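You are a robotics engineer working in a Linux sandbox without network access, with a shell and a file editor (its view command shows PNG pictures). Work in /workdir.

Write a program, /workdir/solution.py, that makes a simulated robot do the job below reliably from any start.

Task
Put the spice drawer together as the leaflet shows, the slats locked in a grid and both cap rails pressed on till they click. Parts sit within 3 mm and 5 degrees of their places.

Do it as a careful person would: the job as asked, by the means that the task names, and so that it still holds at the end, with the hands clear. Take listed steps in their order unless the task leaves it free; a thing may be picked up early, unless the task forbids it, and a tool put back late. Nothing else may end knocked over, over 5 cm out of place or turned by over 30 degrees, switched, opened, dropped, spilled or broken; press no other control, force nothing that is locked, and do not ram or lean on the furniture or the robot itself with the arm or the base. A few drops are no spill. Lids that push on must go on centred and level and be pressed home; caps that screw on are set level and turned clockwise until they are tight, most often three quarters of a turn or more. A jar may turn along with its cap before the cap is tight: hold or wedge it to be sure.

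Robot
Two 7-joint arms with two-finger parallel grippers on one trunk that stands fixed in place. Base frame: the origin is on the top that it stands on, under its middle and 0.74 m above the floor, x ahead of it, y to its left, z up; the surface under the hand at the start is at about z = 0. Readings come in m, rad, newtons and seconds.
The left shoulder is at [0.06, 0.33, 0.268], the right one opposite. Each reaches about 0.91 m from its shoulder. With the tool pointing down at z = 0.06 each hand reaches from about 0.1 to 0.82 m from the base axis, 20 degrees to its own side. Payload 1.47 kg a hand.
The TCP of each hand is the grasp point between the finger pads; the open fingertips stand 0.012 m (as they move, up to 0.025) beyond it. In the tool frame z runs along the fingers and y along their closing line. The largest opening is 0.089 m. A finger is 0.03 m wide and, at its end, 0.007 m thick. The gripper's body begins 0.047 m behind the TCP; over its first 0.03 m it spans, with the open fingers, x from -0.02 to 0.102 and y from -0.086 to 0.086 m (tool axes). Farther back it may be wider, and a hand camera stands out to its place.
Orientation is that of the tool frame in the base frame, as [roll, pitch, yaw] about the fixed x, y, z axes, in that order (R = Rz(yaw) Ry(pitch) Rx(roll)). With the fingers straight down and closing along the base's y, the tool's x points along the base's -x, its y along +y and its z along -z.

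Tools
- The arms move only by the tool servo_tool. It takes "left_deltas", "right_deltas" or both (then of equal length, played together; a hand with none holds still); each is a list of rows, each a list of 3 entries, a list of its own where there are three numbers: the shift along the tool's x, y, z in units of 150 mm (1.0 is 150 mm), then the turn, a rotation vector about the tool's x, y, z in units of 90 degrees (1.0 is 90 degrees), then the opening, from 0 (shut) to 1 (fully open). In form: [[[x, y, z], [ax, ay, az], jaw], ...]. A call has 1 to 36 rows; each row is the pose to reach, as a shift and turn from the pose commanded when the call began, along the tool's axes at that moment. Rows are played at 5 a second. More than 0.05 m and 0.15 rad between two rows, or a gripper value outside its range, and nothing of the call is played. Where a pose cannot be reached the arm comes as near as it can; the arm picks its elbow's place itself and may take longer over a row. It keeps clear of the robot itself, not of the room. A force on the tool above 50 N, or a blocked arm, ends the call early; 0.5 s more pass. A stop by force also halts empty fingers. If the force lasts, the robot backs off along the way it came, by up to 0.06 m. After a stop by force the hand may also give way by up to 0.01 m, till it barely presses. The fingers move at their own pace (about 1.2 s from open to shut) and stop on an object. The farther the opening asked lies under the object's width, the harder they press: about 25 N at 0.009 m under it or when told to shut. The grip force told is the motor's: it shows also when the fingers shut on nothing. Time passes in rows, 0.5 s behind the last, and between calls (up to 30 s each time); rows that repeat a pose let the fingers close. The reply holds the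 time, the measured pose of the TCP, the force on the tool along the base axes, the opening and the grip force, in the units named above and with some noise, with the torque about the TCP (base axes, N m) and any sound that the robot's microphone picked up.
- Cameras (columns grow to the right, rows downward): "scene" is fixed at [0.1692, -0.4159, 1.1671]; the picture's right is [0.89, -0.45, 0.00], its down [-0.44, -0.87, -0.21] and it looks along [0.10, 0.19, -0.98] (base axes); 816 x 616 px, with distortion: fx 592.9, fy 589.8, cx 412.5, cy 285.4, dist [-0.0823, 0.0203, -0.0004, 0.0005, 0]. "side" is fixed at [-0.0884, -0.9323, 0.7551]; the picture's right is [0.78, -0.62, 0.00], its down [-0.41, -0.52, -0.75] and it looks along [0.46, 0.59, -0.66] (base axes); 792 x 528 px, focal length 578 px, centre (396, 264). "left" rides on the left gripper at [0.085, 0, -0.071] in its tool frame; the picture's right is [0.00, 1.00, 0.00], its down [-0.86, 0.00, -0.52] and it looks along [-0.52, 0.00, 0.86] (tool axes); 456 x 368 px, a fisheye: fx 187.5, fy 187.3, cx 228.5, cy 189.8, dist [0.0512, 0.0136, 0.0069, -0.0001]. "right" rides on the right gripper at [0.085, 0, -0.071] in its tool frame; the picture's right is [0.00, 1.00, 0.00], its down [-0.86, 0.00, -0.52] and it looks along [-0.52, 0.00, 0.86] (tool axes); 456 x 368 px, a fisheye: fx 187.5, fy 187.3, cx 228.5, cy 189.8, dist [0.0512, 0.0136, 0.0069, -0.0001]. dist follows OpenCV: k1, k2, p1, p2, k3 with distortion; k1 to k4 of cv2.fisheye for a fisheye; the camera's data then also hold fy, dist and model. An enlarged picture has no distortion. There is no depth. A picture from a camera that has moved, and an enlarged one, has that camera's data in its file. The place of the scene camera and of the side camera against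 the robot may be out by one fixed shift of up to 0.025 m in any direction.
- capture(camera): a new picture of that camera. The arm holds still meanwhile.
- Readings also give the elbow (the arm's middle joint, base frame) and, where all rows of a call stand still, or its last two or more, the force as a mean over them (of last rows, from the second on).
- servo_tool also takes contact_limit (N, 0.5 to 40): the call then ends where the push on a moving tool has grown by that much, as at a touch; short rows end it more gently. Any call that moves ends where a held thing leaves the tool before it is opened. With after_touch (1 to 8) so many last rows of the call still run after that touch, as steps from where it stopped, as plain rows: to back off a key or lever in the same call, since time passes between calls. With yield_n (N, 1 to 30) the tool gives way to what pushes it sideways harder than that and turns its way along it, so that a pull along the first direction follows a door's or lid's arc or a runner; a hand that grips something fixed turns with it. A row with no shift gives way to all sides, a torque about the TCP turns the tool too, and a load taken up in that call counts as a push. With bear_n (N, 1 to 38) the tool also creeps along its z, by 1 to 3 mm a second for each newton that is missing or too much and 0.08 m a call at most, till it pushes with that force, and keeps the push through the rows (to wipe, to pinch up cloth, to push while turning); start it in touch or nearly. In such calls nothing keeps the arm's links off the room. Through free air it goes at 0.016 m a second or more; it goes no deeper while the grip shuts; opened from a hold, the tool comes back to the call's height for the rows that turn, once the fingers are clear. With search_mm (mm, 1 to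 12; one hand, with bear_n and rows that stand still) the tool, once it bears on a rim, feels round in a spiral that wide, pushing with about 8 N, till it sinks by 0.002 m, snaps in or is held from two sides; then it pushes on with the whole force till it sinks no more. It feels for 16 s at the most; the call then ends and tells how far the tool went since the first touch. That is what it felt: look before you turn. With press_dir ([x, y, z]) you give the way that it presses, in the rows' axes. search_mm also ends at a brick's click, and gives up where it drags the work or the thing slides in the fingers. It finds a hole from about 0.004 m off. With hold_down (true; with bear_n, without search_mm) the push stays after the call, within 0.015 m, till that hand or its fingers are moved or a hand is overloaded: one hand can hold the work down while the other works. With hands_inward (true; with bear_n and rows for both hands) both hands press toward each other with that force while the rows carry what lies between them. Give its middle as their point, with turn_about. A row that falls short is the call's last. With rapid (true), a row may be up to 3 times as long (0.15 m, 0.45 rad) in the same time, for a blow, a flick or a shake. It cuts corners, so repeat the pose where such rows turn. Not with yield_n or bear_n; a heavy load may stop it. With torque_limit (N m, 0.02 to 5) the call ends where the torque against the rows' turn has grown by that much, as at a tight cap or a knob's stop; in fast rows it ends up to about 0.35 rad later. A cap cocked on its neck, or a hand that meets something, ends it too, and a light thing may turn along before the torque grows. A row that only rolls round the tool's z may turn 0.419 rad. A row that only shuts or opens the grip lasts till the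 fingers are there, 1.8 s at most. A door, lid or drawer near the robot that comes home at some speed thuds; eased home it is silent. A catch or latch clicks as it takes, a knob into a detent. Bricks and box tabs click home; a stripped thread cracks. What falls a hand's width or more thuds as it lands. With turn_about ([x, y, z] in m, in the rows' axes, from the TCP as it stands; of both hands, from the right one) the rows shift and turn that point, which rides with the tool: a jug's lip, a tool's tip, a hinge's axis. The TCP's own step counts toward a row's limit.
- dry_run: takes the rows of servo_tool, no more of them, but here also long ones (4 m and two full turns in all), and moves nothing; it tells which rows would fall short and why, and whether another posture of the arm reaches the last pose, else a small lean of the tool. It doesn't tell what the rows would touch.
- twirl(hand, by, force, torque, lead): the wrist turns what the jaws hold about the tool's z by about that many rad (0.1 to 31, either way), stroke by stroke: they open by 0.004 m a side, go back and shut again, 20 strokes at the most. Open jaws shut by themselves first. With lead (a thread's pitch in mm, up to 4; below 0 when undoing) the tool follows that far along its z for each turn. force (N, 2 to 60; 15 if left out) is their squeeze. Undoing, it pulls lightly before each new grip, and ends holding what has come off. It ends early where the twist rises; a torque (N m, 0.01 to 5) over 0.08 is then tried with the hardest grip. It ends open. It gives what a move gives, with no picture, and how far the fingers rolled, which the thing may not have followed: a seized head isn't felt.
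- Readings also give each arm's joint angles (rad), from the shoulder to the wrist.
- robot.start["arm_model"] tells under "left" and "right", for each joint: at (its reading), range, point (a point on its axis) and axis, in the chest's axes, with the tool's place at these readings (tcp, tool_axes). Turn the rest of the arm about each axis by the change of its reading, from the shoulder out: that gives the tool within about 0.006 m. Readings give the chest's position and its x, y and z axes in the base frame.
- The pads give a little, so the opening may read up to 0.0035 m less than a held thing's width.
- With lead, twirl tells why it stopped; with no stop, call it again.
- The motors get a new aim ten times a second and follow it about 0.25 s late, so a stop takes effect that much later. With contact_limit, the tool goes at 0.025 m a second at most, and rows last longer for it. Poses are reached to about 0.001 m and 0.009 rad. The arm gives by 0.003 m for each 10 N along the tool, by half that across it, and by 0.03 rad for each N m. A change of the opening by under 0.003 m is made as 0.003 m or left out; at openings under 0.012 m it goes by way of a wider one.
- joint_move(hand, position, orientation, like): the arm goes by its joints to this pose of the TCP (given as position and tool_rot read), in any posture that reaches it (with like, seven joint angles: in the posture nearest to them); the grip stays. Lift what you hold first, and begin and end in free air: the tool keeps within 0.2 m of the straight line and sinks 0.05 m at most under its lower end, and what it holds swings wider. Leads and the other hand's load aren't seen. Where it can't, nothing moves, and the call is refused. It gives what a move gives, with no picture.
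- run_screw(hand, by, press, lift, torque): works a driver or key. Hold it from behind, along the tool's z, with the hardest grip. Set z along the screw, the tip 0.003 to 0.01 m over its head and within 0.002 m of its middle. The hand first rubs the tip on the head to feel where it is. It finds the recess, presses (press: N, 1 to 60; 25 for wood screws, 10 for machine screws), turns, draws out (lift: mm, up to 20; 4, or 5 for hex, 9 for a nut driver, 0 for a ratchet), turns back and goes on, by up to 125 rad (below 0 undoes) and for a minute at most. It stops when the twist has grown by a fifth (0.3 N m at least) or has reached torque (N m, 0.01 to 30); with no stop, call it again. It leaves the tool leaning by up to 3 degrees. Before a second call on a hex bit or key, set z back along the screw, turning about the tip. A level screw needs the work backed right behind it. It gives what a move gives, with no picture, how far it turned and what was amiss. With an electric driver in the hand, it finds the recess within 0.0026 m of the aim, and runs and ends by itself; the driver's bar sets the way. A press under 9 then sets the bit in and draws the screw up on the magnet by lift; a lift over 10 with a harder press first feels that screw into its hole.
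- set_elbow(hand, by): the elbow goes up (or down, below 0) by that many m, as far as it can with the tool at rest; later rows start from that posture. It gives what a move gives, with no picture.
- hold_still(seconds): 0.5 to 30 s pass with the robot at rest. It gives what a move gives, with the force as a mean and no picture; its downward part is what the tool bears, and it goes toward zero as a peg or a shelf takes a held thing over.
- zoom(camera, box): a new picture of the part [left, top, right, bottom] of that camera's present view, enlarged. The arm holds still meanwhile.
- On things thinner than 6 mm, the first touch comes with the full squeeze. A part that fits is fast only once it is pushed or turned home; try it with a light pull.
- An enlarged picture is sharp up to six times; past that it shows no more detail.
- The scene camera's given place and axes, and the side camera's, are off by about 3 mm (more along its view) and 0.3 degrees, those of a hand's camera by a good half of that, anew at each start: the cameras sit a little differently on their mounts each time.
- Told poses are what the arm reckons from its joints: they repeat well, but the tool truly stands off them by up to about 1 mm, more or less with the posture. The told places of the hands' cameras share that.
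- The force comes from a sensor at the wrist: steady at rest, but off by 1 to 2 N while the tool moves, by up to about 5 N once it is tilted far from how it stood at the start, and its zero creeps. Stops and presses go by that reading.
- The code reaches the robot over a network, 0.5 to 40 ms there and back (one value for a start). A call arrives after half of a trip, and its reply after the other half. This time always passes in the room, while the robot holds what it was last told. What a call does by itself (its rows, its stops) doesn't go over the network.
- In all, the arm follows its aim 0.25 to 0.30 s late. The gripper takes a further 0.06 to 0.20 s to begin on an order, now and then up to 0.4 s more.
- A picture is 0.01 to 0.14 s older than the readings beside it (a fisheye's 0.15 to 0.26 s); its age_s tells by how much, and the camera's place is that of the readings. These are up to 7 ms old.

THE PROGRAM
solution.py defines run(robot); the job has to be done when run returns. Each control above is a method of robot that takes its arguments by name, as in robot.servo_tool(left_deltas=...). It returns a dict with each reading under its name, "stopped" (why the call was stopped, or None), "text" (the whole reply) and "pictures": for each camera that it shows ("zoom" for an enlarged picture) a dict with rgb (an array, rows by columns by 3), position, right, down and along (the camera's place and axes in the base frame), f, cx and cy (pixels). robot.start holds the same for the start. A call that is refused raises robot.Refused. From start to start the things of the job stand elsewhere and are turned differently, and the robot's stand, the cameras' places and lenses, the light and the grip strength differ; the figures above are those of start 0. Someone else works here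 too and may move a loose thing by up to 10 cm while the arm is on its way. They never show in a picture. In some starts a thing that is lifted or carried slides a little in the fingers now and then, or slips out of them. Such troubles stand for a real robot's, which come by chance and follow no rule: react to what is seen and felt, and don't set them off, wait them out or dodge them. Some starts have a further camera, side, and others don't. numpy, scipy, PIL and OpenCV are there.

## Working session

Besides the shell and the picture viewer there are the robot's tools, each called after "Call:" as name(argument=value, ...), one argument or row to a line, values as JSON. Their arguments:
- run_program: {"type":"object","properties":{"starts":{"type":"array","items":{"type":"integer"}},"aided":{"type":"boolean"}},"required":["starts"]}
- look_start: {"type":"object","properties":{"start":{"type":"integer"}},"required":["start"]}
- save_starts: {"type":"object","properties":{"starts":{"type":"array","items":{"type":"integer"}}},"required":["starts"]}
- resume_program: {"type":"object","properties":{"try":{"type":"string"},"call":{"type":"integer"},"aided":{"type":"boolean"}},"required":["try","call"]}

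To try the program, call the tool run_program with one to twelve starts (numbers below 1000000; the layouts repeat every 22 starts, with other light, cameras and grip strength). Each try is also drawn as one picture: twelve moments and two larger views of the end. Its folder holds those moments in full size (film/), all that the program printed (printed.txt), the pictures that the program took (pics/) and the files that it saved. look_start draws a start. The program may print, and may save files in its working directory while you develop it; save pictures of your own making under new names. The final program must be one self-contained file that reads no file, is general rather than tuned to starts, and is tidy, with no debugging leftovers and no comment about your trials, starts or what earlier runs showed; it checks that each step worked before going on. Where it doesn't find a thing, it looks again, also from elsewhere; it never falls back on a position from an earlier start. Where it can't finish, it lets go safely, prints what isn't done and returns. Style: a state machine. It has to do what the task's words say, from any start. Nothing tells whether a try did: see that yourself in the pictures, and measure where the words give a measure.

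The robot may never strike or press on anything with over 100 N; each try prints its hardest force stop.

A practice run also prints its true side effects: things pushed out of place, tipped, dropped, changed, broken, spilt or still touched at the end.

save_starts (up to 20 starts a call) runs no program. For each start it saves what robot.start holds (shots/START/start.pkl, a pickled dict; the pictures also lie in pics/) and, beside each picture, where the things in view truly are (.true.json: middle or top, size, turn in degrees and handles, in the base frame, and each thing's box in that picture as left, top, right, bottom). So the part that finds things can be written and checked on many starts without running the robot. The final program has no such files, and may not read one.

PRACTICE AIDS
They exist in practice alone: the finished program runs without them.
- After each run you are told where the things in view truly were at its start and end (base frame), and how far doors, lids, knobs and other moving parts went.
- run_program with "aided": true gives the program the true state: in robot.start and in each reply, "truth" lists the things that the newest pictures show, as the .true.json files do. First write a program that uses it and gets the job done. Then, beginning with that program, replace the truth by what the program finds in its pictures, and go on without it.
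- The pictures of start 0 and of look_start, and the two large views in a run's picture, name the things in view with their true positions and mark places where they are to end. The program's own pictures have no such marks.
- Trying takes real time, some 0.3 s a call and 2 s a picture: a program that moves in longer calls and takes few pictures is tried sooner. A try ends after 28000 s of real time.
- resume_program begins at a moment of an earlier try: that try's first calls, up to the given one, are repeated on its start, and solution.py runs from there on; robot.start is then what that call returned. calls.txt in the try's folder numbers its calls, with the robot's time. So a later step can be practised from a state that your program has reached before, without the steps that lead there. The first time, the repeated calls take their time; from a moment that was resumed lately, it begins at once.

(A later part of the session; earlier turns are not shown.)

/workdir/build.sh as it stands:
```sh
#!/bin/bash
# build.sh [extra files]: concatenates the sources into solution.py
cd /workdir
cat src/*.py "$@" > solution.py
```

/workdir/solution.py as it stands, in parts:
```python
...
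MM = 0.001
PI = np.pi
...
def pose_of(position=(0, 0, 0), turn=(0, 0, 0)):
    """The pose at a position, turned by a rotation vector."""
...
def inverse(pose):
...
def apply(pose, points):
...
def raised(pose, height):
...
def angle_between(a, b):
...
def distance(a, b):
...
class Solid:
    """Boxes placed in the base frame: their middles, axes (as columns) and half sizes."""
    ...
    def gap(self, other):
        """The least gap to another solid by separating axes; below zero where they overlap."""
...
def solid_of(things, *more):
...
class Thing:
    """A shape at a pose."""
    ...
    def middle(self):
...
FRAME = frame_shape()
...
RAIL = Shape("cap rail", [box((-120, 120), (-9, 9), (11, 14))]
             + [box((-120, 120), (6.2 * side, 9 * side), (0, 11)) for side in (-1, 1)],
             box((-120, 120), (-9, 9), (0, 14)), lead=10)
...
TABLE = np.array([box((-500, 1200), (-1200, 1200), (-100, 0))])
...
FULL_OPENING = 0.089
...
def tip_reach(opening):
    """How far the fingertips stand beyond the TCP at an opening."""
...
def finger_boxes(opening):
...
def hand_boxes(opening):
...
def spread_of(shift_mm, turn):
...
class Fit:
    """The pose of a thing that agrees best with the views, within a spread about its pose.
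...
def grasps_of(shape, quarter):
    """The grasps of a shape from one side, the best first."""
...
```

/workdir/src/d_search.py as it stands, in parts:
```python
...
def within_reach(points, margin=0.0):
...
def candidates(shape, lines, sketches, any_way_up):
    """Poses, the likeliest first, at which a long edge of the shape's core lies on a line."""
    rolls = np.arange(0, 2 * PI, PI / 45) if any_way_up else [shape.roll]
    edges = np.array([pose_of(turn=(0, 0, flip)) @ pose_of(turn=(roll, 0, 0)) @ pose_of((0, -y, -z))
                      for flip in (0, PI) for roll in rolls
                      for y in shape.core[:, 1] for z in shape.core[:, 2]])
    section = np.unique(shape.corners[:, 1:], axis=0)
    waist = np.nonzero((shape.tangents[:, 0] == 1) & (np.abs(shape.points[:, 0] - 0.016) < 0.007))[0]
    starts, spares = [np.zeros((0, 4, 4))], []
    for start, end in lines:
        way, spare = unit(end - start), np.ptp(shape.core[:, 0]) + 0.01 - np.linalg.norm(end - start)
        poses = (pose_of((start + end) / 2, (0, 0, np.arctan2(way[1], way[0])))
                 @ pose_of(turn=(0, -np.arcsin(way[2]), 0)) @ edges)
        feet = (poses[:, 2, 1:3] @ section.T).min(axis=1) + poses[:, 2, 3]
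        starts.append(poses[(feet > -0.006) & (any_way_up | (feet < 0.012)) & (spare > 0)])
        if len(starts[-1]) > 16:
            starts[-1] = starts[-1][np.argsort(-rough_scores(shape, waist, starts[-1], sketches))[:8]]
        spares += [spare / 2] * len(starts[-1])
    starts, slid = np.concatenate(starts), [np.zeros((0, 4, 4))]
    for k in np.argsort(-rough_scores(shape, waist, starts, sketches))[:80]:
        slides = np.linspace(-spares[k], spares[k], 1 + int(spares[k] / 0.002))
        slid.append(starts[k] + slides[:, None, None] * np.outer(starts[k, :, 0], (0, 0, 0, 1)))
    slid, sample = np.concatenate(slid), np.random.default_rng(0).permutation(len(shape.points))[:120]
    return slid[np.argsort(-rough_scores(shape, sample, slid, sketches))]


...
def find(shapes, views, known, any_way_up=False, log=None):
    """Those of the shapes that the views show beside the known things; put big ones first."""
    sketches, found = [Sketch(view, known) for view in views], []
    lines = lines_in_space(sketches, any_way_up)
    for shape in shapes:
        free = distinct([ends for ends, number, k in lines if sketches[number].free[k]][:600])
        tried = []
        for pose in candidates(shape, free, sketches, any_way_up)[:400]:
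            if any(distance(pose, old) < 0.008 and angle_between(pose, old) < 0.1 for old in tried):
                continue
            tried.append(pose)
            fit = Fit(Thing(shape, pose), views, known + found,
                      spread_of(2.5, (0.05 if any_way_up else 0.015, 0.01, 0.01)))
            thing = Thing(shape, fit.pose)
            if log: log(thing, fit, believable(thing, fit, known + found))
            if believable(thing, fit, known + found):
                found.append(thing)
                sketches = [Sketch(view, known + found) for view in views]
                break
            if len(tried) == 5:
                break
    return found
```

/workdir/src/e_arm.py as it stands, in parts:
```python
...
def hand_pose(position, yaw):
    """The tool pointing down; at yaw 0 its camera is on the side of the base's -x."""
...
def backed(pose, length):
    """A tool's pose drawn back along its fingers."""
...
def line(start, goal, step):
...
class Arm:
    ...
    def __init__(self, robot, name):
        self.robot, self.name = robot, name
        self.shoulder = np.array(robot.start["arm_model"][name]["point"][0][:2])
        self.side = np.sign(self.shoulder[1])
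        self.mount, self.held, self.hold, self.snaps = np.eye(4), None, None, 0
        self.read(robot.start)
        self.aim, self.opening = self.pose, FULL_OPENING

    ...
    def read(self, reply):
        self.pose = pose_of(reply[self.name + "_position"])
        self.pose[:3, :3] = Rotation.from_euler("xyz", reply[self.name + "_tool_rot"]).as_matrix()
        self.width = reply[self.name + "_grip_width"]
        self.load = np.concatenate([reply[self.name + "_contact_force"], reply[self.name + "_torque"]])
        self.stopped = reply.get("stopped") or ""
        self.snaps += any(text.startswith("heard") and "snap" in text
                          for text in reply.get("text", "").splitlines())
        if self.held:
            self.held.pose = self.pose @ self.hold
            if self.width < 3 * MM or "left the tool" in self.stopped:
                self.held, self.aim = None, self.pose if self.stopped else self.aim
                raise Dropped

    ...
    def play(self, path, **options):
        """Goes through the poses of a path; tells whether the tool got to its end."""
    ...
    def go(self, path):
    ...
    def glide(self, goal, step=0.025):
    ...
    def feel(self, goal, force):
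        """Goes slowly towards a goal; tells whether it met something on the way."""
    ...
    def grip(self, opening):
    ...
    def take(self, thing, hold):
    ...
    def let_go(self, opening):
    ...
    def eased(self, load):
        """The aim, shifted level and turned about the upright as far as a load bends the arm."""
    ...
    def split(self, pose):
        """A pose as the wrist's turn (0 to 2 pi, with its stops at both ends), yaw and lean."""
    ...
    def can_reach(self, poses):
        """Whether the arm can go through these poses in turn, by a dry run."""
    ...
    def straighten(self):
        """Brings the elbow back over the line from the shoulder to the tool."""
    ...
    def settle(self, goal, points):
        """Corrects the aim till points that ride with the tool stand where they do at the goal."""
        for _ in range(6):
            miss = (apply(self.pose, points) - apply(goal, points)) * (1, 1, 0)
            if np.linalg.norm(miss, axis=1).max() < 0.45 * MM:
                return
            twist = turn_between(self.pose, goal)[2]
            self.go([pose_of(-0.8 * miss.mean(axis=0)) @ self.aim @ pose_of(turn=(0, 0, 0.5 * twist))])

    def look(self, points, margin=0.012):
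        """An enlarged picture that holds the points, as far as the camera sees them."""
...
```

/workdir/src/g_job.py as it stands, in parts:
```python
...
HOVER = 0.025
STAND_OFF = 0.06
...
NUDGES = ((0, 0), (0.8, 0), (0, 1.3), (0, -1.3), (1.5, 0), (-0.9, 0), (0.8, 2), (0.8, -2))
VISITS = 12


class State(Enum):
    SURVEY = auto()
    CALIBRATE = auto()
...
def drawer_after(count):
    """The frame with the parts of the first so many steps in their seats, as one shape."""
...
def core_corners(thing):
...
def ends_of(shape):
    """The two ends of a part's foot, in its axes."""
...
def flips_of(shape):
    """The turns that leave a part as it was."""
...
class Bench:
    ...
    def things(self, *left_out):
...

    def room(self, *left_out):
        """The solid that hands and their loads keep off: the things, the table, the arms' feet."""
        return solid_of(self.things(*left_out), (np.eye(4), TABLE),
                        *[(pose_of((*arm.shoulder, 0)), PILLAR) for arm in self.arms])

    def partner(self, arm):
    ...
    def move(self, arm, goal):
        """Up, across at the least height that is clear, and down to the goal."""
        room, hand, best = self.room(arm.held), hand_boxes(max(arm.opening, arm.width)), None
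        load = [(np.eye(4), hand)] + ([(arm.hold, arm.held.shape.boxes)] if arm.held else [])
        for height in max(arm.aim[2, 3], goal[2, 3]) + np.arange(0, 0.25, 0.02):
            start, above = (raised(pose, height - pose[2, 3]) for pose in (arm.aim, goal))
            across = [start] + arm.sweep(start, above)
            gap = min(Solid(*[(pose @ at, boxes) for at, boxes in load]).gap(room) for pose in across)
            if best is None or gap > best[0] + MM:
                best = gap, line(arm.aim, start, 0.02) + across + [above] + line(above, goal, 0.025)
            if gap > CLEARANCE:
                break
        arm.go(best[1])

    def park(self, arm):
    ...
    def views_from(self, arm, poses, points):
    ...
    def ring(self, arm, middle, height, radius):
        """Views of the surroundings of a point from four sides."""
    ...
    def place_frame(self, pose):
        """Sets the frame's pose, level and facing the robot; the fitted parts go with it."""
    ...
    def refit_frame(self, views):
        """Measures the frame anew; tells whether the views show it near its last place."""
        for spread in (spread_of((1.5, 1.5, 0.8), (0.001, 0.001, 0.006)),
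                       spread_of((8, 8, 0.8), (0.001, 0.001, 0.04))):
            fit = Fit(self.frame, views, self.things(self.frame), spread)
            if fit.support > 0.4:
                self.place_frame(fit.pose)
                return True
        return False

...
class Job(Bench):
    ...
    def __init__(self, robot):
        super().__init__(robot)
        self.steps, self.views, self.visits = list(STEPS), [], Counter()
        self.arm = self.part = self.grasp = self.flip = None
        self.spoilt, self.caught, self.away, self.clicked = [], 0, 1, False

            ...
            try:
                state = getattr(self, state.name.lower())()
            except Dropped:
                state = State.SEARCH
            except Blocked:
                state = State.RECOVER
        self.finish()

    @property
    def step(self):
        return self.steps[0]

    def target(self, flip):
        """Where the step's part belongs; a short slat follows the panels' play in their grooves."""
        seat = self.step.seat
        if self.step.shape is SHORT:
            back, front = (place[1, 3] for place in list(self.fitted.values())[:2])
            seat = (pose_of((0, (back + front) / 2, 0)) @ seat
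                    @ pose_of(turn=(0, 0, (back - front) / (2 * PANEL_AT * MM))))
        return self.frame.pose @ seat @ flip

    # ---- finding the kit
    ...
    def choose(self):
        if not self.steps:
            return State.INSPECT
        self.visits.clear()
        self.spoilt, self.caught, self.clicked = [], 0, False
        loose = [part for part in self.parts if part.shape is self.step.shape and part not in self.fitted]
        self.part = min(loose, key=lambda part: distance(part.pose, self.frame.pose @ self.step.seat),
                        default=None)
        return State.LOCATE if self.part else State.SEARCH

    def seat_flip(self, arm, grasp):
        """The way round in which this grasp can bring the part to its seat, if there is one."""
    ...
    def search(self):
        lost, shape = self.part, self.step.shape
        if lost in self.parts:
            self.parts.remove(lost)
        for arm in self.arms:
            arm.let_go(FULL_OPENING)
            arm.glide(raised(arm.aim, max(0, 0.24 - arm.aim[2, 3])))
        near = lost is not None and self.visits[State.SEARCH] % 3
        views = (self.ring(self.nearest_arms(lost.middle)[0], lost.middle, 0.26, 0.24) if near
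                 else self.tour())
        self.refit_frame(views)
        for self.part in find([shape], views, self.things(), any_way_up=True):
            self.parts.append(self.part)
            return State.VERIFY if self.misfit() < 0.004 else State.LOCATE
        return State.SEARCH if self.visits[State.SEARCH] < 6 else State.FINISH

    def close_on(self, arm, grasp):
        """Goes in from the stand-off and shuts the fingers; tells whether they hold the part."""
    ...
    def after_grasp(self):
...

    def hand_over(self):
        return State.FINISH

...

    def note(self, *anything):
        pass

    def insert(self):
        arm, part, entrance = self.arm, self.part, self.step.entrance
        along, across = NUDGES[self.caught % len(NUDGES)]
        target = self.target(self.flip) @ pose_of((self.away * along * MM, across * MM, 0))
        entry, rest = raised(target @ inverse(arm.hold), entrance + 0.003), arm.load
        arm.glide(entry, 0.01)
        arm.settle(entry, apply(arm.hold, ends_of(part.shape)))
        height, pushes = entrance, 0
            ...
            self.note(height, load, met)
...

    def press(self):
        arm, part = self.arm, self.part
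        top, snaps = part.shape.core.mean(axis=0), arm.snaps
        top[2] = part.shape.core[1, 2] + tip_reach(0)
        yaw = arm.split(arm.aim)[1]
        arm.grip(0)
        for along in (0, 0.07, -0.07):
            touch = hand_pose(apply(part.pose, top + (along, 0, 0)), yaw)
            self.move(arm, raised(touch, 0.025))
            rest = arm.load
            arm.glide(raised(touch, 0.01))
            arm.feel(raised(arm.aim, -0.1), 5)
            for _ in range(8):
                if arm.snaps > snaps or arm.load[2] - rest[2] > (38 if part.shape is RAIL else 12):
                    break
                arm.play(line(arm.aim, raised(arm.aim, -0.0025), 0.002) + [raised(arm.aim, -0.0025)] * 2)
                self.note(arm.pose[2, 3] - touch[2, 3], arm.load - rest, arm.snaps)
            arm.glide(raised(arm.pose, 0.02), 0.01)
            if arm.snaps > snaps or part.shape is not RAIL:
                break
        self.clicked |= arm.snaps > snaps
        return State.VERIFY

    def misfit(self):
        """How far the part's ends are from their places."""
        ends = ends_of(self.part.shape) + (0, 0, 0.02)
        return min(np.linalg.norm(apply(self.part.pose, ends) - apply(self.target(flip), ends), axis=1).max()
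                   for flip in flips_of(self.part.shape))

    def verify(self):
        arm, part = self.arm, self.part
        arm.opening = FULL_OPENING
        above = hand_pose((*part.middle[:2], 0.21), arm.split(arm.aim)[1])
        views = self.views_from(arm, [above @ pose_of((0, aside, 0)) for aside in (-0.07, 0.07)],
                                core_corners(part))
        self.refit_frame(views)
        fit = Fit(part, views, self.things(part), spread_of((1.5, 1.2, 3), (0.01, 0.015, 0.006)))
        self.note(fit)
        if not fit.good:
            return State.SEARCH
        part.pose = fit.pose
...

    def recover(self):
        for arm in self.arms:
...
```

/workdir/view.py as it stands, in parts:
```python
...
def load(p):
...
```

```bash
cd /workdir; python - <<'E'
import re
def sub(path, a, b, n=1):
    s=open(path).read(); assert s.count(a)>=1, (path,a); open(path,'w').write(s.replace(a,b) if n==0 else s.replace(a,b,n))
G='src/g_job.py'; A='src/e_arm.py'; D='src/d_search.py'
sub(G,'''        for spread in (spread_of((1.5, 1.5, 0.8), (0.001, 0.001, 0.006)),
                       spread_of((8, 8, 0.8), (0.001, 0.001, 0.04))):
            fit = Fit(self.frame, views, self.things(self.frame), spread)
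''','''        drawer = Thing(drawer_after(len(self.fitted)), self.frame.pose)
        for spread in (spread_of((1.5, 1.5, 0.8), (0.001, 0.001, 0.006)),
                       spread_of((8, 8, 0.8), (0.001, 0.001, 0.04))):
            fit = Fit(drawer, views, self.things(self.frame, *self.fitted), spread)
''')
sub(G,'''        room, hand, best = self.room(arm.held), hand_boxes(max(arm.opening, arm.width)), None
''','''        room, best = self.room(arm.held, hands=[self.partner(arm).hand]), None
        hand = hand_boxes(max(arm.opening, arm.width))
''')
sub(G,'''    def room(self, *left_out):
        """The solid that hands and their loads keep off: the things, the table, the arms' feet."""
        return solid_of(self.things(*left_out), (np.eye(4), TABLE),''','''    def room(self, left_out, hands=()):
        """The solid that hands and their loads keep off: the things, the table, the arms' feet."""
        return solid_of([*self.things(left_out), *hands], (np.eye(4), TABLE),''')
s=open(G).read()
a=s.index('    def hand_over(self):'); b=s.index('    def note(self')
s=s[:a]+'''    def meetings(self):
        """The ways to pass the held part on, a right angle nearer to its top: each is the pose of
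        the hand that gives, the other hand's grasp and the way round to the seat."""
        giver, taker = self.arm, self.partner(self.arm)
        grasps = [grasp for quarter in ((0,) if self.grasp.quarter % 2 else (1, 3))
                  for grasp in grasps_of(self.part.shape, quarter)]
        for grasp, yaw in itertools.product(sorted(grasps, key=lambda grasp: grasp.cost), (PI, 0)):
            offered = pose_of(turn=(-giver.side * PI / 4, 0, 0)) @ hand_pose((0, 0, 0), yaw)
            taken = offered @ giver.hold @ grasp.pose
            hands = [Solid((pose, hand_boxes(width)), (pose, finger_boxes(width + 0.024)))
                     for pose, width in ((offered, giver.width), (taken, grasp.width))]
            if taken[2, 2] < -0.5 and hands[0].gap(hands[1]) > HANDS_APART:
                flip = self.seat_flip(taker, grasp)
                if grasp.quarter or flip is not None:
                    yield pose_of(MEETING - taken[:3, 3] / 2) @ offered, grasp, flip

    def hand_over(self):
        giver, taker, part = self.arm, self.partner(self.arm), self.part
        self.park(taker)
        for offered, grasp, flip in itertools.islice(self.meetings(), 12):
            if giver.can_reach([offered]):
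                self.move(giver, offered)
                tool = part.pose @ grasp.pose
                if taker.can_reach([backed(tool, STAND_OFF), tool]):
                    break
        else:
            return State.RESTAGE
        taker.opening = grasp.opening
        self.move(taker, backed(tool, STAND_OFF))
        fit = Fit(part, [taker.look(core_corners(part))], [giver.hand], spread_of(3, 0.02))
        if fit.good:
            giver.take(part, inverse(giver.pose) @ fit.pose)
        if not self.close_on(taker, grasp):
            taker.glide(backed(taker.aim, STAND_OFF), 0.015)
            return State.HAND_OVER
        self.arm, self.grasp, self.flip = taker, grasp, flip
        giver.let_go(min(giver.width + 0.024, FULL_OPENING))
        giver.glide(backed(giver.aim, STAND_OFF), 0.012)
        self.park(giver)
        return self.after_grasp()

    # ---- fitting it

    def hover(self, inwards=0.0):
        """The tool's pose that holds the part over its seat, or drawn in by a share from there."""
        target = self.target(self.flip)
        shift = inwards * (self.frame.pose - target)[:2, 3]
        return pose_of((*shift, self.step.entrance + HOVER)) @ target @ inverse(self.arm.hold)

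    def align(self):
        arm, part, hover = self.arm, self.part, self.hover(0.2)
        self.move(arm, hover)
        edge = apply(arm.pose, [(x, 0, 0) for x in (0.02, 0.12)])
        views = [arm.look(edge), arm.look(core_corners(self.frame))]
        if not self.refit_frame(views):
            views = self.ring(arm, self.frame.middle, 0.3, 0.24)
            for frame in find([FRAME], views, self.things(self.frame, *self.fitted)):
                self.place_frame(frame.pose)
            return State.ALIGN
        for spread in (spread_of((1.5, 0.7, 3), (0.004, 0.02, 0.004)),
                       spread_of((12, 1.5, 6), (0.004, 0.08, 0.004))):
            fit = Fit(part, views[:1], self.things(part), spread, pivot=inverse(arm.hold)[:3, 3])
            if fit.good:
                arm.take(part, inverse(arm.pose) @ fit.pose)
                break
        near = distance(hover, self.hover(0.2)) < 0.01 and angle_between(hover, self.hover()) < 0.04
        return State.INSERT if near else State.ALIGN

'''+s[b:]
a=s.index('    def press(self):'); b=s.index('    def recover(self):')
s=s[:a]+'''    def press(self):
        arm, part = self.arm, self.part
        top, force = part.shape.core.mean(axis=0), 34 if part.shape is RAIL else 12
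        top[2] = part.shape.core[1, 2] + tip_reach(0)
        yaw = arm.split(arm.aim)[1]
        arm.grip(0)
        for along in (0, 0.07, -0.07) if part.shape is RAIL else (0,):
            touch = hand_pose(apply(part.pose, top + (along, 0, 0)), yaw)
            self.move(arm, raised(touch, 0.025))
            rest = arm.load
            arm.glide(raised(touch, 0.01))
            arm.feel(raised(arm.aim, -0.04), 5)
            for _ in range(10):
                if self.clicked or arm.load[2] - rest[2] > force:
                    break
                deeper = raised(arm.eased(arm.load - rest), -0.002)
                arm.play([deeper] * 3)
                self.note(arm.pose[2, 3] - touch[2, 3], arm.load - rest, arm.clicks)
            arm.glide(raised(arm.pose, 0.02), 0.01)
            if self.clicked:
                break
        return State.VERIFY

    def misfit(self, part, seat):
        """How far a part's ends are from their places: along the table, and in height."""
        ends = ends_of(part.shape) + (0, 0, 0.02)
        miss = min((apply(part.pose, ends) - apply(self.frame.pose @ seat @ flip, ends)
                    for flip in flips_of(part.shape)), key=np.linalg.norm)
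        return np.array([np.linalg.norm(miss[:, :2], axis=1).max(), np.abs(miss[:, 2]).max()])

    def measure(self, part, views):
        """Measures a part in or near its seat; tells whether the views show it."""
        fit = Fit(part, views, self.things(part), spread_of((1.5, 1.2, 3), (0.01, 0.015, 0.006)))
        if fit.good:
            part.pose = fit.pose
        return fit.good

    def verify(self):
        arm, part = self.arm, self.part
        arm.opening = FULL_OPENING
        above = hand_pose((*part.middle[:2], 0.21), arm.split(arm.aim)[1])
        views = self.views_from(arm, [above @ pose_of((0, aside, 0)) for aside in (-0.07, 0.07)],
                                core_corners(part))
        self.refit_frame(views)
        if not self.measure(part, views):
            return State.SEARCH
        aside, high = self.misfit(part, self.step.seat) > SEATED
        self.note(0, self.misfit(part, self.step.seat) * 1000)
        loose = high or (part.shape is RAIL and not self.clicked)
        if loose and not aside and self.visits[State.PRESS] < 2:
            return State.PRESS
        if aside or high:
            return State.LOCATE
        self.fitted[part] = inverse(self.frame.pose) @ part.pose
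        self.steps.pop(0)
        arm.straighten()
        return State.CHOOSE

'''+s[b:]
open(G,'w').write(s)
sub(G,"self.spoilt, self.caught, self.away, self.clicked = [], 0, 1, False","self.spoilt, self.caught, self.away = [], 0, 1")
sub(G,"self.spoilt, self.caught, self.clicked = [], 0, False","self.spoilt, self.caught = [], 0")
sub(G,'''    def target(self, flip):''','''    @property
    def clicked(self):
        """Whether more clicks have been heard than the rails fitted so far account for."""
        return sum(arm.clicks for arm in self.arms) > sum(part.shape is RAIL for part in self.fitted)

    def target(self, flip):''')
sub(G,"return State.VERIFY if self.misfit() < 0.004 else State.LOCATE","return State.VERIFY if self.misfit(self.part, self.step.seat).max() < 0.005 else State.LOCATE")
sub(G,"""        arm.glide(entry, 0.01)
""","""        arm.go(line(arm.aim, self.hover(), 0.01) + line(self.hover(), entry, 0.01))
""")
sub(G,"VISITS = 12\n","VISITS = 12\nSEATED = np.array([0.004, 0.003])\nMEETING = np.array([0.38, 0.0, 0.27])\nHANDS_APART = 0.025\n")
sub(A,"self.mount, self.held, self.hold, self.snaps =","self.mount, self.held, self.hold, self.clicks =")
sub(A,'''        self.snaps += any(text.startswith("heard") and "snap" in text
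                          for text in reply.get("text", "").splitlines())
''','''        heard = " ".join(text for text in reply.get("text", "").splitlines() if text.startswith("heard"))
        self.clicks += ("snap" in heard) - ("pop" in heard)
''')
sub(A,"for _ in range(6):\n            miss","for _ in range(4):\n            miss")
sub(A,"max() < 0.45 * MM","max() < 0.6 * MM")
sub(D,"    return slid[np.argsort(","    slid = slid[within_reach(slid[:, :3, 3])]\n    return slid[np.argsort(")
sub(D,"if len(tried) == 5","if len(tried) == 8")
E
./build.sh tail_dev.py; python -c "import ast;ast.parse(open('solution.py').read())"
```

```text
(no output)
```

Call:
run_program(
  starts=[0,3,5,10,15,20],
)

```text
start 0: the program ran to its end; ended at 661 s after 377 calls; force stops 0; side effects: none; picture: runs/015_start0/film.png
truly, at the start (base frame, m): drawer back panel middle [0.33, 0.025, 0.04], turned -180.0 degrees; spice drawer front middle [0.33, -0.499, 0.055], turned 0.0 degrees; short divider slat middle [0.33, 0.078, 0.032], turned 0.0 degrees; short divider slat middle [0.33, 0.126, 0.032], turned 0.0 degrees; short divider slat middle [0.33, 0.174, 0.032], turned 0.0 degrees; long divider slat middle [0.33, -0.385, 0.032], turned 0.0 degrees; long divider slat middle [0.33, -0.433, 0.032], turned 0.0 degrees; cap rail middle [0.39, 0.282, 0.007], turned -108.0 degrees; cap rail middle [0.36, -0.682, 0.007], turned 91.0 degrees; drawer leaflet middle [0.589, -0.135, 0.133], turned -93.0 degrees; drawer frame middle [0.315, -0.18, 0.046], turned -90.0 degrees
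truly, at the end (base frame, m): drawer back panel middle [0.42, -0.181, 0.043], turned 90.0 degrees; spice drawer front middle [0.189, -0.179, 0.058], turned -90.0 degrees; short divider slat middle [0.315, -0.247, 0.035], turned -1.0 degrees; short divider slat middle [0.315, -0.18, 0.035], turned -1.0 degrees; short divider slat middle [0.315, -0.113, 0.035], turned -1.0 degrees; long divider slat middle [0.349, -0.181, 0.035], turned 90.0 degrees; long divider slat middle [0.282, -0.18, 0.035], turned 90.0 degrees; cap rail middle [0.315, -0.042, 0.086], turned -90.0 degrees; cap rail middle [0.315, -0.318, 0.086], turned 90.0 degrees
The drawer is assembled.
extra {'align': 2, 'insert': 2} t=661 cpu=25

start 3: the program ran to its end; ended at 656 s after 372 calls; force stops 0; side effects: none; picture: runs/015_start3/film.png
truly, at the start (base frame, m): drawer back panel middle [0.33, 0.025, 0.04], turned 180.0 degrees; spice drawer front middle [0.403, -0.673, 0.05], turned 0.0 degrees; short divider slat middle [0.33, 0.078, 0.032], turned 0.0 degrees; short divider slat middle [0.33, 0.126, 0.032], turned 0.0 degrees; short divider slat middle [0.33, 0.174, 0.032], turned 0.0 degrees; long divider slat middle [0.33, -0.385, 0.032], turned 0.0 degrees; long divider slat middle [0.33, -0.433, 0.032], turned 0.0 degrees; cap rail middle [0.232, 0.268, 0.007], turned -88.0 degrees; cap rail middle [0.437, -0.562, 0.007], turned -94.0 degrees; drawer leaflet middle [0.608, -0.163, 0.133], turned -89.0 degrees; drawer frame middle [0.315, -0.18, 0.046], turned -90.0 degrees
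truly, at the end (base frame, m): drawer back panel middle [0.419, -0.18, 0.043], turned 90.0 degrees; spice drawer front middle [0.189, -0.18, 0.058], turned -90.0 degrees; short divider slat middle [0.315, -0.248, 0.035], turned 0.0 degrees; short divider slat middle [0.315, -0.181, 0.035], turned 0.0 degrees; short divider slat middle [0.315, -0.114, 0.035], turned 0.0 degrees; long divider slat middle [0.348, -0.181, 0.035], turned 90.0 degrees; long divider slat middle [0.282, -0.181, 0.035], turned 90.0 degrees; cap rail middle [0.315, -0.042, 0.086], turned -90.0 degrees; cap rail middle [0.315, -0.318, 0.086], turned -90.0 degrees
The drawer is assembled.
extra {} t=656 cpu=23

start 5: the program ran to its end; ended at 1019 s after 492 calls; force stops 0; side effects: none; picture: runs/015_start5/film.png
truly, at the start (base frame, m): drawer back panel middle [0.33, 0.025, 0.04], turned -180.0 degrees; spice drawer front middle [0.33, -0.499, 0.055], turned 0.0 degrees; short divider slat middle [0.33, 0.078, 0.032], turned 0.0 degrees; short divider slat middle [0.33, 0.126, 0.032], turned 0.0 degrees; short divider slat middle [0.33, 0.174, 0.032], turned 0.0 degrees; long divider slat middle [0.33, -0.385, 0.032], turned 0.0 degrees; long divider slat middle [0.33, -0.433, 0.032], turned 0.0 degrees; cap rail middle [0.329, 0.277, 0.007], turned 110.0 degrees; cap rail middle [0.31, -0.653, 0.007], turned 60.0 degrees; drawer frame middle [0.315, -0.18, 0.046], turned -90.0 degrees; drawer leaflet middle [0.592, -0.202, 0.133], turned -87.0 degrees
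truly, at the end (base frame, m): drawer back panel middle [0.419, -0.181, 0.043], turned 90.0 degrees; spice drawer front middle [0.188, -0.179, 0.058], turned -90.0 degrees; short divider slat middle [0.315, -0.247, 0.035], turned -1.0 degrees; short divider slat middle [0.315, -0.18, 0.035], turned -1.0 degrees; short divider slat middle [0.33, 0.174, 0.032], turned 0.0 degrees; long divider slat middle [0.33, -0.385, 0.032], turned 0.0 degrees; long divider slat middle [0.33, -0.433, 0.032], turned 0.0 degrees; cap rail middle [0.329, 0.277, 0.007], turned 110.0 degrees; cap rail middle [0.31, -0.653, 0.007], turned 60.0 degrees
Not done: the left short slat, the far long slat, the near long slat, the right cap rail, the left cap rail
extra {'survey': 2, 'identify': 2, 'choose': -5, 'locate': -5, 'pick': -5, 'align': -5, 'insert': -5, 'verify': -5, 'search': 6} t=1019 cpu=121

start 10: the program ran to its end; ended at 840 s after 468 calls; force stops 0; side effects: none; picture: runs/015_start10/film.png
truly, at the start (base frame, m): drawer back panel middle [0.33, 0.025, 0.04], turned -180.0 degrees; spice drawer front middle [0.33, -0.499, 0.055], turned 0.0 degrees; short divider slat middle [0.33, 0.078, 0.032], turned 0.0 degrees; short divider slat middle [0.33, 0.126, 0.032], turned 0.0 degrees; short divider slat middle [0.33, 0.174, 0.032], turned 0.0 degrees; long divider slat middle [0.33, -0.385, 0.032], turned 0.0 degrees; long divider slat middle [0.33, -0.433, 0.032], turned 0.0 degrees; cap rail middle [0.38, 0.284, 0.007], turned -85.0 degrees; cap rail middle [0.3, -0.673, 0.007], turned 38.0 degrees; drawer leaflet middle [0.606, -0.055, 0.133], turned -94.0 degrees; drawer frame middle [0.315, -0.18, 0.046], turned -90.0 degrees
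truly, at the end (base frame, m): drawer back panel middle [0.42, -0.181, 0.043], turned 90.0 degrees; spice drawer front middle [0.189, -0.18, 0.058], turned -90.0 degrees; short divider slat middle [0.316, -0.248, 0.035], turned 0.0 degrees; short divider slat middle [0.316, -0.181, 0.035], turned 0.0 degrees; short divider slat middle [0.317, -0.114, 0.035], turned 0.0 degrees; long divider slat middle [0.35, -0.181, 0.035], turned 90.0 degrees; long divider slat middle [0.283, -0.181, 0.035], turned 90.0 degrees; cap rail middle [0.317, -0.043, 0.086], turned -90.0 degrees; cap rail middle [0.315, -0.319, 0.086], turned 90.0 degrees
The drawer is assembled.
extra {'locate': 1, 'pick': 1, 'align': 1, 'insert': 1, 'verify': 1, 'search': 3} t=840 cpu=41

start 15: the program ran to its end; ended at 333 s after 161 calls; force stops 0; side effects: none; picture: runs/015_start15/film.png
truly, at the start (base frame, m): drawer back panel middle [0.33, 0.025, 0.04], turned -180.0 degrees; spice drawer front middle [0.33, -0.499, 0.055], turned 0.0 degrees; short divider slat middle [0.33, 0.078, 0.032], turned 0.0 degrees; short divider slat middle [0.33, 0.126, 0.032], turned 0.0 degrees; short divider slat middle [0.33, 0.174, 0.032], turned 0.0 degrees; long divider slat middle [0.33, -0.385, 0.032], turned 0.0 degrees; long divider slat middle [0.33, -0.433, 0.032], turned 0.0 degrees; cap rail middle [0.281, 0.296, 0.007], turned -101.0 degrees; cap rail middle [0.354, -0.646, 0.007], turned 116.0 degrees; drawer leaflet middle [0.614, -0.166, 0.133], turned -89.0 degrees; drawer frame middle [0.315, -0.18, 0.046], turned -90.0 degrees
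truly, at the end (base frame, m): drawer back panel middle [0.381, 0.0, 0.039], turned 180.0 degrees; spice drawer front middle [0.33, -0.499, 0.055], turned 0.0 degrees; short divider slat middle [0.33, 0.078, 0.032], turned 0.0 degrees; short divider slat middle [0.33, 0.126, 0.032], turned 0.0 degrees; short divider slat middle [0.33, 0.174, 0.032], turned 0.0 degrees; long divider slat middle [0.33, -0.385, 0.032], turned 0.0 degrees; long divider slat middle [0.33, -0.433, 0.032], turned 0.0 degrees; cap rail middle [0.281, 0.296, 0.007], turned -101.0 degrees; cap rail middle [0.354, -0.646, 0.007], turned 116.0 degrees
Not done: the back panel, the front, the right short slat, the middle short slat, the left short slat, the far long slat, the near long slat, the right cap rail, the left cap rail
extra {'choose': -9, 'locate': -6, 'pick': -7, 'align': -8, 'insert': -8, 'verify': -8, 'search': 2, 'hand_over': 2, 'restage': 1} t=333 cpu=24

start 20: the program ran to its end; ended at 1157 s after 636 calls; force stops 0; side effects: none; picture: runs/015_start20/film.png
truly, at the start (base frame, m): drawer back panel middle [0.33, 0.025, 0.04], turned -180.0 degrees; spice drawer front middle [0.33, -0.499, 0.055], turned 0.0 degrees; short divider slat middle [0.33, 0.078, 0.032], turned 0.0 degrees; short divider slat middle [0.33, 0.126, 0.032], turned 0.0 degrees; short divider slat middle [0.33, 0.174, 0.032], turned 0.0 degrees; long divider slat middle [0.33, -0.385, 0.032], turned 0.0 degrees; long divider slat middle [0.33, -0.433, 0.032], turned 0.0 degrees; cap rail middle [0.363, 0.276, 0.007], turned -82.0 degrees; cap rail middle [0.273, -0.646, 0.007], turned 81.0 degrees; drawer leaflet middle [0.604, -0.161, 0.133], turned -87.0 degrees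; drawer frame middle [0.315, -0.18, 0.046], turned -90.0 degrees
truly, at the end (base frame, m): drawer back panel middle [0.419, -0.18, 0.043], turned 90.0 degrees; spice drawer front middle [0.188, -0.178, 0.058], turned -90.0 degrees; short divider slat middle [0.315, -0.247, 0.035], turned 0.0 degrees; short divider slat middle [0.315, -0.18, 0.035], turned 0.0 degrees; short divider slat middle [0.315, -0.113, 0.035], turned 0.0 degrees; long divider slat middle [0.348, -0.179, 0.035], turned 90.0 degrees; long divider slat middle [0.282, -0.18, 0.035], turned 90.0 degrees; cap rail middle [0.315, -0.042, 0.086], turned -90.0 degrees; cap rail middle [0.314, -0.318, 0.086], turned 90.0 degrees
The drawer is assembled.
extra {'locate': 1, 'pick': 1, 'align': 2, 'insert': 1, 'verify': 7, 'search': 11, 'BLOCKED': 1, 'recover': 1} t=1157 cpu=78
```

```bash
cd /workdir; cat > lg.sh <<'E'
#!/bin/bash
# lg.sh RUN_startN : compact state sequence
grep -n '^[A-Z]\|\*\*' runs/$1/log.txt | awk '{split($1,a,":"); if (a[2]=="") printf "%s:*%s ", a[1], $3; else printf "%s:%s ", a[1], substr(a[2],1,3)}'; echo
E
chmod +x lg.sh; for s in 0 5 10 15 20; do echo $s; ./lg.sh 015_start$s; done; cut -c1-170 runs/015_start15/log.txt | tail -n +17; sed -n 5,40p runs/015_start5/log.txt | cut -c1-150
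```

```text
0
1:SUR 6:CAL 8:IDE 23:CHO 24:LOC 26:PIC 28:ALI 31:INS 43:VER 47:CHO 48:LOC 50:PIC 52:ALI 55:INS 67:VER 71:CHO 72:LOC 74:PIC 76:ALI 79:INS 89:VER 93:CHO 94:LOC 96:PIC 98:ALI 101:INS 111:VER 115:CHO 116:LOC 118:PIC 120:ALI 123:INS 134:VER 138:CHO 139:LOC 141:PIC 143:ALI 146:INS 158:VER 162:CHO 163:LOC 165:PIC 167:ALI 170:INS 182:VER 186:CHO 187:LOC 189:PIC 191:ALI 194:INS 199:PRE 205:VER 209:CHO 210:LOC 212:PIC 214:ALI 217:INS 220:ALI 223:INS 226:ALI 229:INS 233:PRE 239:VER 243:CHO 244:INS 245:FIN 
5
1:SUR 3:CAL 5:IDE 27:SUR 28:IDE 37:SUR 38:IDE 47:CHO 48:LOC 50:PIC 52:ALI 55:INS 67:VER 71:CHO 72:LOC 74:PIC 76:ALI 79:INS 91:VER 95:CHO 96:LOC 98:PIC 100:ALI 103:INS 114:VER 118:CHO 119:LOC 121:PIC 123:ALI 126:INS 137:VER 141:CHO 142:SEA 152:SEA 162:SEA 172:SEA 182:SEA 192:SEA 202:FIN 
10
1:SUR 3:CAL 5:IDE 18:CHO 19:LOC 21:PIC 23:ALI 26:INS 32:VER 35:SEA 45:SEA 55:SEA 58:LOC 60:PIC 62:ALI 65:INS 77:VER 81:CHO 82:LOC 84:PIC 86:ALI 89:INS 101:VER 105:CHO 106:LOC 108:PIC 110:ALI 113:INS 125:VER 129:CHO 130:LOC 132:PIC 134:ALI 137:INS 148:VER 152:CHO 153:LOC 155:PIC 157:ALI 160:INS 171:VER 175:CHO 176:LOC 178:PIC 180:ALI 183:INS 195:VER 199:CHO 200:LOC 202:PIC 204:ALI 207:INS 219:VER 223:CHO 224:LOC 226:PIC 228:ALI 231:INS 236:PRE 242:VER 246:CHO 247:LOC 249:PIC 251:ALI 254:INS 258:PRE 263:VER 267:CHO 268:INS 269:FIN 
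15
1:SUR 3:CAL 5:IDE 18:CHO 19:LOC 21:PIC 23:ALI 26:INS 34:VER 37:SEA 47:SEA 54:LOC 56:PIC 58:HAN 61:HAN 75:RES 76:LOC 77:FIN 
20
1:SUR 3:CAL 5:IDE 18:CHO 19:LOC 21:PIC 23:ALI 26:INS 38:VER 42:CHO 43:LOC 45:PIC 47:ALI 51:ALI 54:INS 66:VER 70:CHO 71:LOC 73:PIC 75:ALI 78:INS 88:VER 92:CHO 93:LOC 95:PIC 97:ALI 100:INS 110:VER 114:CHO 115:LOC 117:PIC 119:ALI 122:INS 133:VER 137:CHO 138:LOC 140:PIC 142:ALI 146:INS 157:VER 160:SEA 168:LOC 170:PIC 172:ALI 175:INS 188:VER 191:SEA 201:SEA 202:*Blocked 203:REC 204:SEA 210:VER 214:CHO 215:LOC 220:PIC 222:ALI 225:INS 237:VER 240:SEA 250:SEA 254:VER 257:SEA 260:VER 263:SEA 273:SEA 276:VER 279:SEA 284:VER 287:SEA 290:VER 294:CHO 295:LOC 297:PIC 299:ALI 302:INS 308:PRE 309:VER 313:CHO 314:LOC 316:PIC 318:ALI 321:INS 326:PRE 332:VER 336:CHO 337:INS 338:FIN 
    fit batten v0-13 (329.8 -599.1 2.3 | -0.70 -0.08 -0.15) step [ -2.8  -0.2  -3.7 -12.3  -1.4  -0.2] sup 0.51 end 0.43 n 629
CHOOSE [the back panel] call 53 t=123 cpu=15
LOCATE [the back panel] call 53 t=123 cpu=15
    fit back panel v22-22 (329.7 24.7 4.4 | -0.38 0.17 179.93) step [ 1.4  0.3 -0.2 -0.   0.9  1.1] sup 0.81 end 0.56 n 178
PICK [the back panel] call 56 t=140 cpu=15
    grasp left q 0 along 0 open 36 w 12.0 (0.0 0.0 68.6 | 180.00 0.00 180.00)
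ALIGN [the back panel] call 62 t=150 cpu=15
    fit drawer v23-24 (315.3 -180.4 -0.4 | -0.01 -0.02 -0.13) step [-0.2 -0.1 -0.4 -0.1 -0.4 -0.8] sup 0.74 end 0.70 n 783
    fit back panel v23-23 (399.2 -181.1 114.5 | -0.09 0.02 90.09) step [-0.2  0.3 -0.7  0.   0.5 -0.2] sup 0.70 end 0.52 n 83
INSERT [the back panel] call 65 t=155 cpu=15
    settle [ 0.4 -0.2 -0.3 -0.7 -0.2 -0.5] -> [-0.8 -0.2 -0.4  0.6 -0.2 -0.6] in 4
      78.4 [-0.7  -0.2   0.5   0.07  0.05  0.09] False
      73.7 [-2.4   1.6   3.6   0.06  0.14  0.19] False
      63.7 [-3.5   6.3   5.1  -0.14  0.22 -0.05] False
      52.1 [0.5  2.2  0.1  0.12 0.02 0.04] False
      42.4 [0.2  0.6  0.1  0.02 0.03 0.01] False
      32.4 [ 0.5  -1.3   2.2   0.26  0.   -0.13] False
VERIFY [the back panel] call 80 t=177 cpu=15
    fit drawer v25-26 (315.7 -180.7 -0.5 | -0.01 -0.05 -0.31) step [ 0.4 -0.3 -0.2 -0.1 -0.9 -3.2] sup 0.61 end 0.57 n 784
    fit back panel v25-26 (419.9 -184.5 10.5 | -0.57 2.80 89.83) step [-2.1  0.8  2.8 -9.9 48.9 -0.5] sup 0.31 end 0.29 n 558
SEARCH [the back panel] call 84 t=182 cpu=15
    fit drawer v27-30 (316.8 -180.4 0.4 | -0.01 -0.02 -0.25) step [ 1.1  0.3  0.9 -0.2 -0.4  1.1] sup 0.60 end 0.57 n 2684
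    fit back panel v27-30 (404.4 -241.6 71.8 | -167.25 22.70 -91.07) step [-0.2 -4.4 -1.4 18.6  6.9 12.2] sup 0.27 end 0.26 n 851
    fit back panel v27-30 (405.2 -205.7 85.5 | -167.65 22.59 -88.67) step [ -2.2  -4.    0.   -4.5   0.6 -25.9] sup 0.26 end 0.24 n 913
    fit back panel v27-30 (404.7 -232.4 73.7 | -167.52 22.96 -91.06) step [-1.4 -4.2  0.5 14.1  2.4 13. ] sup 0.27 end 0.28 n 863
    fit back panel v27-30 (406.0 -215.6 79.3 | -167.93 22.95 -89.95) step [ 1.1 -4.6  2.1 -0.7 -1.2 -4.5] sup 0.26 end 0.25 n 890
    fit back panel v27-30 (406.9 -226.5 75.1 | -168.53 22.78 -90.07) step [  0.7  -5.2   1.9 -10.4   2.1  -3.2] sup 0.26 end 0.23 n 865
    fit back panel v27-30 (406.5 -201.1 69.0 | -175.45 11.60 -89.40) step [ -0.4  -1.3  -0.4 -64.   -2.8 -18.5] sup 0.29 end 0.17 n 798
    fit back panel v27-30 (407.1 -183.3 93.6 | -168.46 22.61 -90.08) step [ 2.6 -5.3  1.7 -9.1  5.  -3.6] sup 0.27 end 0.29 n 1005
    fit back panel v27-30 (408.6 -200.5 90.0 | -169.97 22.93 -90.75) step [ -0.6  -6.8  -1.3 -30.9   1.6   8. ] sup 0.26 end 0.23 n 947
SEARCH [the back panel] call 101 t=221 cpu=18
    fit drawer v31-34 (316.9 -180.3 0.6 | -0.01 -0.02 -0.25) step [ 0.1  0.1  0.2 -0.1 -0.4  0. ] sup 0.61 end 0.58 n 2662
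    fit back panel v31-34 (417.3 -208.1 99.1 | -179.29 5.27 -91.43) step [ -2.6  -0.2  -5.2 -57.    3.4   3.2] sup 0.38 end 0.29 n 1073
    fit back panel v31-34 (420.2 -164.7 112.1 | -179.33 -1.65 -90.14) step [  2.1  -1.1  -5.7 -58.1  28.4  -8.5] sup 0.55 end 0.21 n 1128
    fit back panel v31-34 (417.5 -205.3 100.5 | -179.32 4.98 -91.34) step [  2.7  -0.4  -6.3 -57.8   8.4   1.6] sup 0.39 end 0.28 n 1088
    fit back panel v31-34 (420.0 -200.8 113.3 | -179.42 -1.29 -90.18) step [ -2.5  -1.3  -6.9 -59.7  22.3  -7.5] sup 0.55 end 0.23 n 1090
    fit back panel v31-34 (420.1 -179.2 112.6 | -179.40 -1.66 -90.16) step [  0.4  -1.2  -6.2 -59.2  28.7  -8.1] sup 0.68 end 0.50 n 1090
LOCATE [the back panel] call 115 t=246 cpu=20
    fit back panel v35-35 (419.3 -178.5 112.9 | -179.39 -1.78 -90.10) step [-0.5  0.9 -0.3  0.1  1.9 -1. ] sup 0.81 end 0.66 n 171
PICK [the back panel] call 118 t=253 cpu=21
    grasp right q 2 along -70 open 36 w 12.0 (-70.0 -0.0 1.4 | 0.00 0.00 180.00)
HAND_OVER [the back panel] call 124 t=263 cpu=21
    fit back panel v36-36 (380.8 -15.0 278.8 | -134.95 -0.35 -0.89) step [1.4 1.  1.9 2.5 5.  4.1] sup 0.85 end 0.97 n 120
    grasp left q 1 along 70 open 82 w 69.9 (70.0 -6.4 35.0 | 90.00 0.00 -180.00)
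HAND_OVER [the back panel] call 141 t=301 cpu=21
    no reach left ['(344.9 14.2 260.5 | 135.00 0.00 0.00)']
    no reach left ['(344.9 14.2 260.5 | 135.00 0.00 0.00)']
    no reach left ['(342.4 14.2 260.5 | 135.00 0.00 0.00)']
    no reach left ['(342.4 14.2 260.5 | 135.00 0.00 0.00)']
    no reach left ['(339.9 14.2 260.5 | 135.00 0.00 0.00)']
    no reach left ['(344.9 14.2 260.5 | 135.00 0.00 0.00)']
    no reach left ['(339.9 14.2 260.5 | 135.00 0.00 0.00)']
    no reach left ['(344.9 14.2 260.5 | 135.00 0.00 0.00)']
    no reach left ['(337.4 14.2 260.5 | 135.00 0.00 0.00)']
    no reach left ['(342.4 14.2 260.5 | 135.00 0.00 0.00)']
    no reach left ['(337.4 14.2 260.5 | 135.00 0.00 0.00)']
    no reach left ['(342.4 14.2 260.5 | 135.00 0.00 0.00)']
    grasp left q 1 along 70 open 82 w 69.9 (70.0 -6.4 35.0 | 90.00 0.00 -180.00)
RESTAGE [the back panel] call 153 t=301 cpu=21
LOCATE [the back panel] call 158 t=319 cpu=22
FINISH [the back panel] call 158 t=319 cpu=24
IDENTIFY [the back panel] call 53 t=122 cpu=4
    fit leaflet v0-13 (496.5 -207.0 4.9 | -29.91 0.05 -86.95) step [  0.1   0.5   0.7 -11.9   2.4  -2.5] sup 0.83 end 0.86 n 1332
    fit front v0-13 (331.0 -476.4 4.9 | -0.29 -0.07 0.20) step [ 3.3  0.6 -3.  -5.1 -1.2  7.2] sup 0.61 end 0.53 n 4096
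    fit back panel v0-13 (330.2 24.7 6.1 | -0.12 0.07 -179.84) step [ 1.2  1.1  1.1 -2.1  1.2  0.4] sup 0.67 end 0.65 n 2711
    fit long slat v0-13 (330.7 -385.2 5.5 | -0.21 -0.03 -179.84) step [ 0.6 -0.5 -0.5 -3.6 -0.5  0.4] sup 0.65 end 0.63 n 2054
    fit long slat v0-13 (297.1 173.0 5.3 | 0.13 -0.19 -179.94) step [ 0.2  0.6 -0.7  2.2 -3.4 -4.6] sup 0.41 end 0.32 n 2204
    fit long slat v0-13 (330.8 173.2 5.3 | -0.07 -0.23 -179.94) step [-5.5  0.7 -0.7 -1.3 -4.  -4.5] sup 0.37 end 0.17 n 2195
    fit long slat v0-13 (365.4 173.2 5.1 | 0.01 0.16 0.10) step [-0.  -0.8 -0.9  0.2  2.9 -3.9] sup 0.43 end 0.36 n 2150
    fit cap rail v0-13 (329.6 276.8 -1.0 | -0.86 -0.20 -159.71) step [  4.6  -0.4   1.  -15.   -3.6   1.5] sup 0.75 end 0.76 n 1343
    fit cap rail v0-13 (311.9 -654.2 -2.0 | 0.95 -0.29 150.31) step [ 5.6 -1.6 -0.  16.5 -5.1 -4.4] sup 0.65 end 0.55 n 1148
    fit short slat v0-13 (330.3 77.2 5.7 | -0.08 -0.01 0.13) step [ 0.7 -0.4 -0.3 -1.4 -0.2  4.4] sup 0.67 end 0.62 n 1803
    fit short slat v0-13 (330.4 125.5 6.1 | 0.08 -0.21 0.24) step [-1.8  0.2  0.1  1.3 -3.6 -1. ] sup 0.61 end 0.61 n 1835
    fit short slat v0-13 (297.3 -433.4 5.8 | 0.07 -0.08 -179.86) step [ 2.   1.1  2.8  1.2 -1.3  4. ] sup 0.50 end 0.25 n 1768
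    fit short slat v0-13 (297.3 -433.4 5.8 | -0.07 0.08 0.14) step [-2.  -1.1  2.8 -1.2  1.3  4. ] sup 0.50 end 0.25 n 1768
    fit short slat v0-13 (365.2 -433.4 5.6 | 0.32 -0.10 -179.83) step [-2.7  0.6 -0.4  5.7 -1.7  8.2] sup 0.49 end 0.23 n 1753
    fit short slat v0-13 (369.0 -433.4 5.6 | 0.35 -0.10 -179.85) step [ 1.7  0.6 -0.4  6.2 -1.7  8. ] sup 0.49 end 0.21 n 1741
    fit short slat v0-13 (316.3 -433.3 5.7 | -0.09 0.08 0.16) step [ 0.6 -1.   2.7 -1.6  1.4  4.3] sup 0.45 end 0.14 n 1746
    fit short slat v0-13 (365.2 -433.4 5.6 | -0.32 0.10 0.17) step [ 2.7 -0.6 -0.4 -5.7  1.7  8.2] sup 0.49 end 0.23 n 1753
    fit short slat v0-13 (297.1 -433.4 5.8 | 0.07 -0.08 -179.86) step [-6.3  1.   5.8  1.2 -1.3  6.5] sup 0.50 end 0.25 n 1769
    fit short slat v0-13 (297.1 -433.4 5.8 | 0.06 -0.08 -179.86) step [-3.4  1.2 -3.2  1.1 -1.4  8.2] sup 0.50 end 0.25 n 1769
    fit batten v0-13 (330.2 228.8 0.1 | 1.06 0.37 -179.78) step [-1.3  0.9 -2.9 18.5  6.4  1.6] sup 0.74 end 0.59 n 897
    fit batten v0-13 (330.7 -590.7 0.9 | 0.99 0.14 -179.83) step [ 1.1  0.9 -5.2 17.2  2.4  2.3] sup 0.73 end 0.76 n 579
SURVEY [the back panel] call 53 t=122 cpu=16
IDENTIFY [the back panel] call 86 t=202 cpu=16
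    fit short slat v22-35 (364.8 -433.6 6.0 | 0.47 0.03 -179.83) step [-0.8 -0.7 -3.   8.1  0.6  4. ] sup 0.46 end 0.22 n 1802
    fit short slat v22-35 (296.9 -433.6 6.1 | 0.33 -0.16 -179.89) step [-1.9 -1.3  0.1  5.7 -2.7 22.4] sup 0.46 end 0.23 n 1835
    fit short slat v22-35 (297.0 -433.6 6.1 | -0.30 0.15 0.13) step [-0.5  1.4 -2.9 -5.3  2.6  6.3] sup 0.46 end 0.23 n 1836
    fit short slat v22-35 (362.8 -433.5 6.0 | 0.42 0.00 -179.84) step [-6.9 -0.7 -3.   7.4  0.   3.8] sup 0.45 end 0.19 n 1800
    fit short slat v22-35 (364.8 -433.6 6.0 | -0.47 -0.03 0.17) step [ 0.8  0.7 -3.  -8.2 -0.6  4. ] sup 0.46 end 0.22 n 1802
    fit short slat v22-35 (337.4 -433.6 6.0 | 0.44 -0.04 -179.83) step [-2.9  0.4 -0.   7.7 -0.8 -1. ] sup 0.42 end 0.12 n 1804
    fit short slat v22-35 (297.0 -433.6 6.0 | 0.30 -0.14 -179.87) step [ 0.9  2.7  9.   5.3 -2.5  7.9] sup 0.46 end 0.23 n 1835
    fit short slat v22-35 (328.3 -433.6 6.0 | 0.42 -0.06 -179.83) step [-2.7  0.3  0.   7.4 -1.  -0.9] sup 0.41 end 0.10 n 1805
SURVEY [the back panel] call 86 t=202 cpu=19
IDENTIFY [the back panel] call 119 t=267 cpu=20
    fit short slat v36-49 (489.8 -160.6 8.2 | -93.34 -2.93 90.41) step [  2.1  -2.8   4.3 -93.   -4.6  20.6] sup 0.32 end 0.09 n 1611
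    fit short slat v36-49 (489.7 -135.8 9.3 | -93.70 -3.18 90.39) step [ -5.1  -1.9   5.3 -99.3  -2.7  14.2] sup 0.33 end 0.10 n 1570
```

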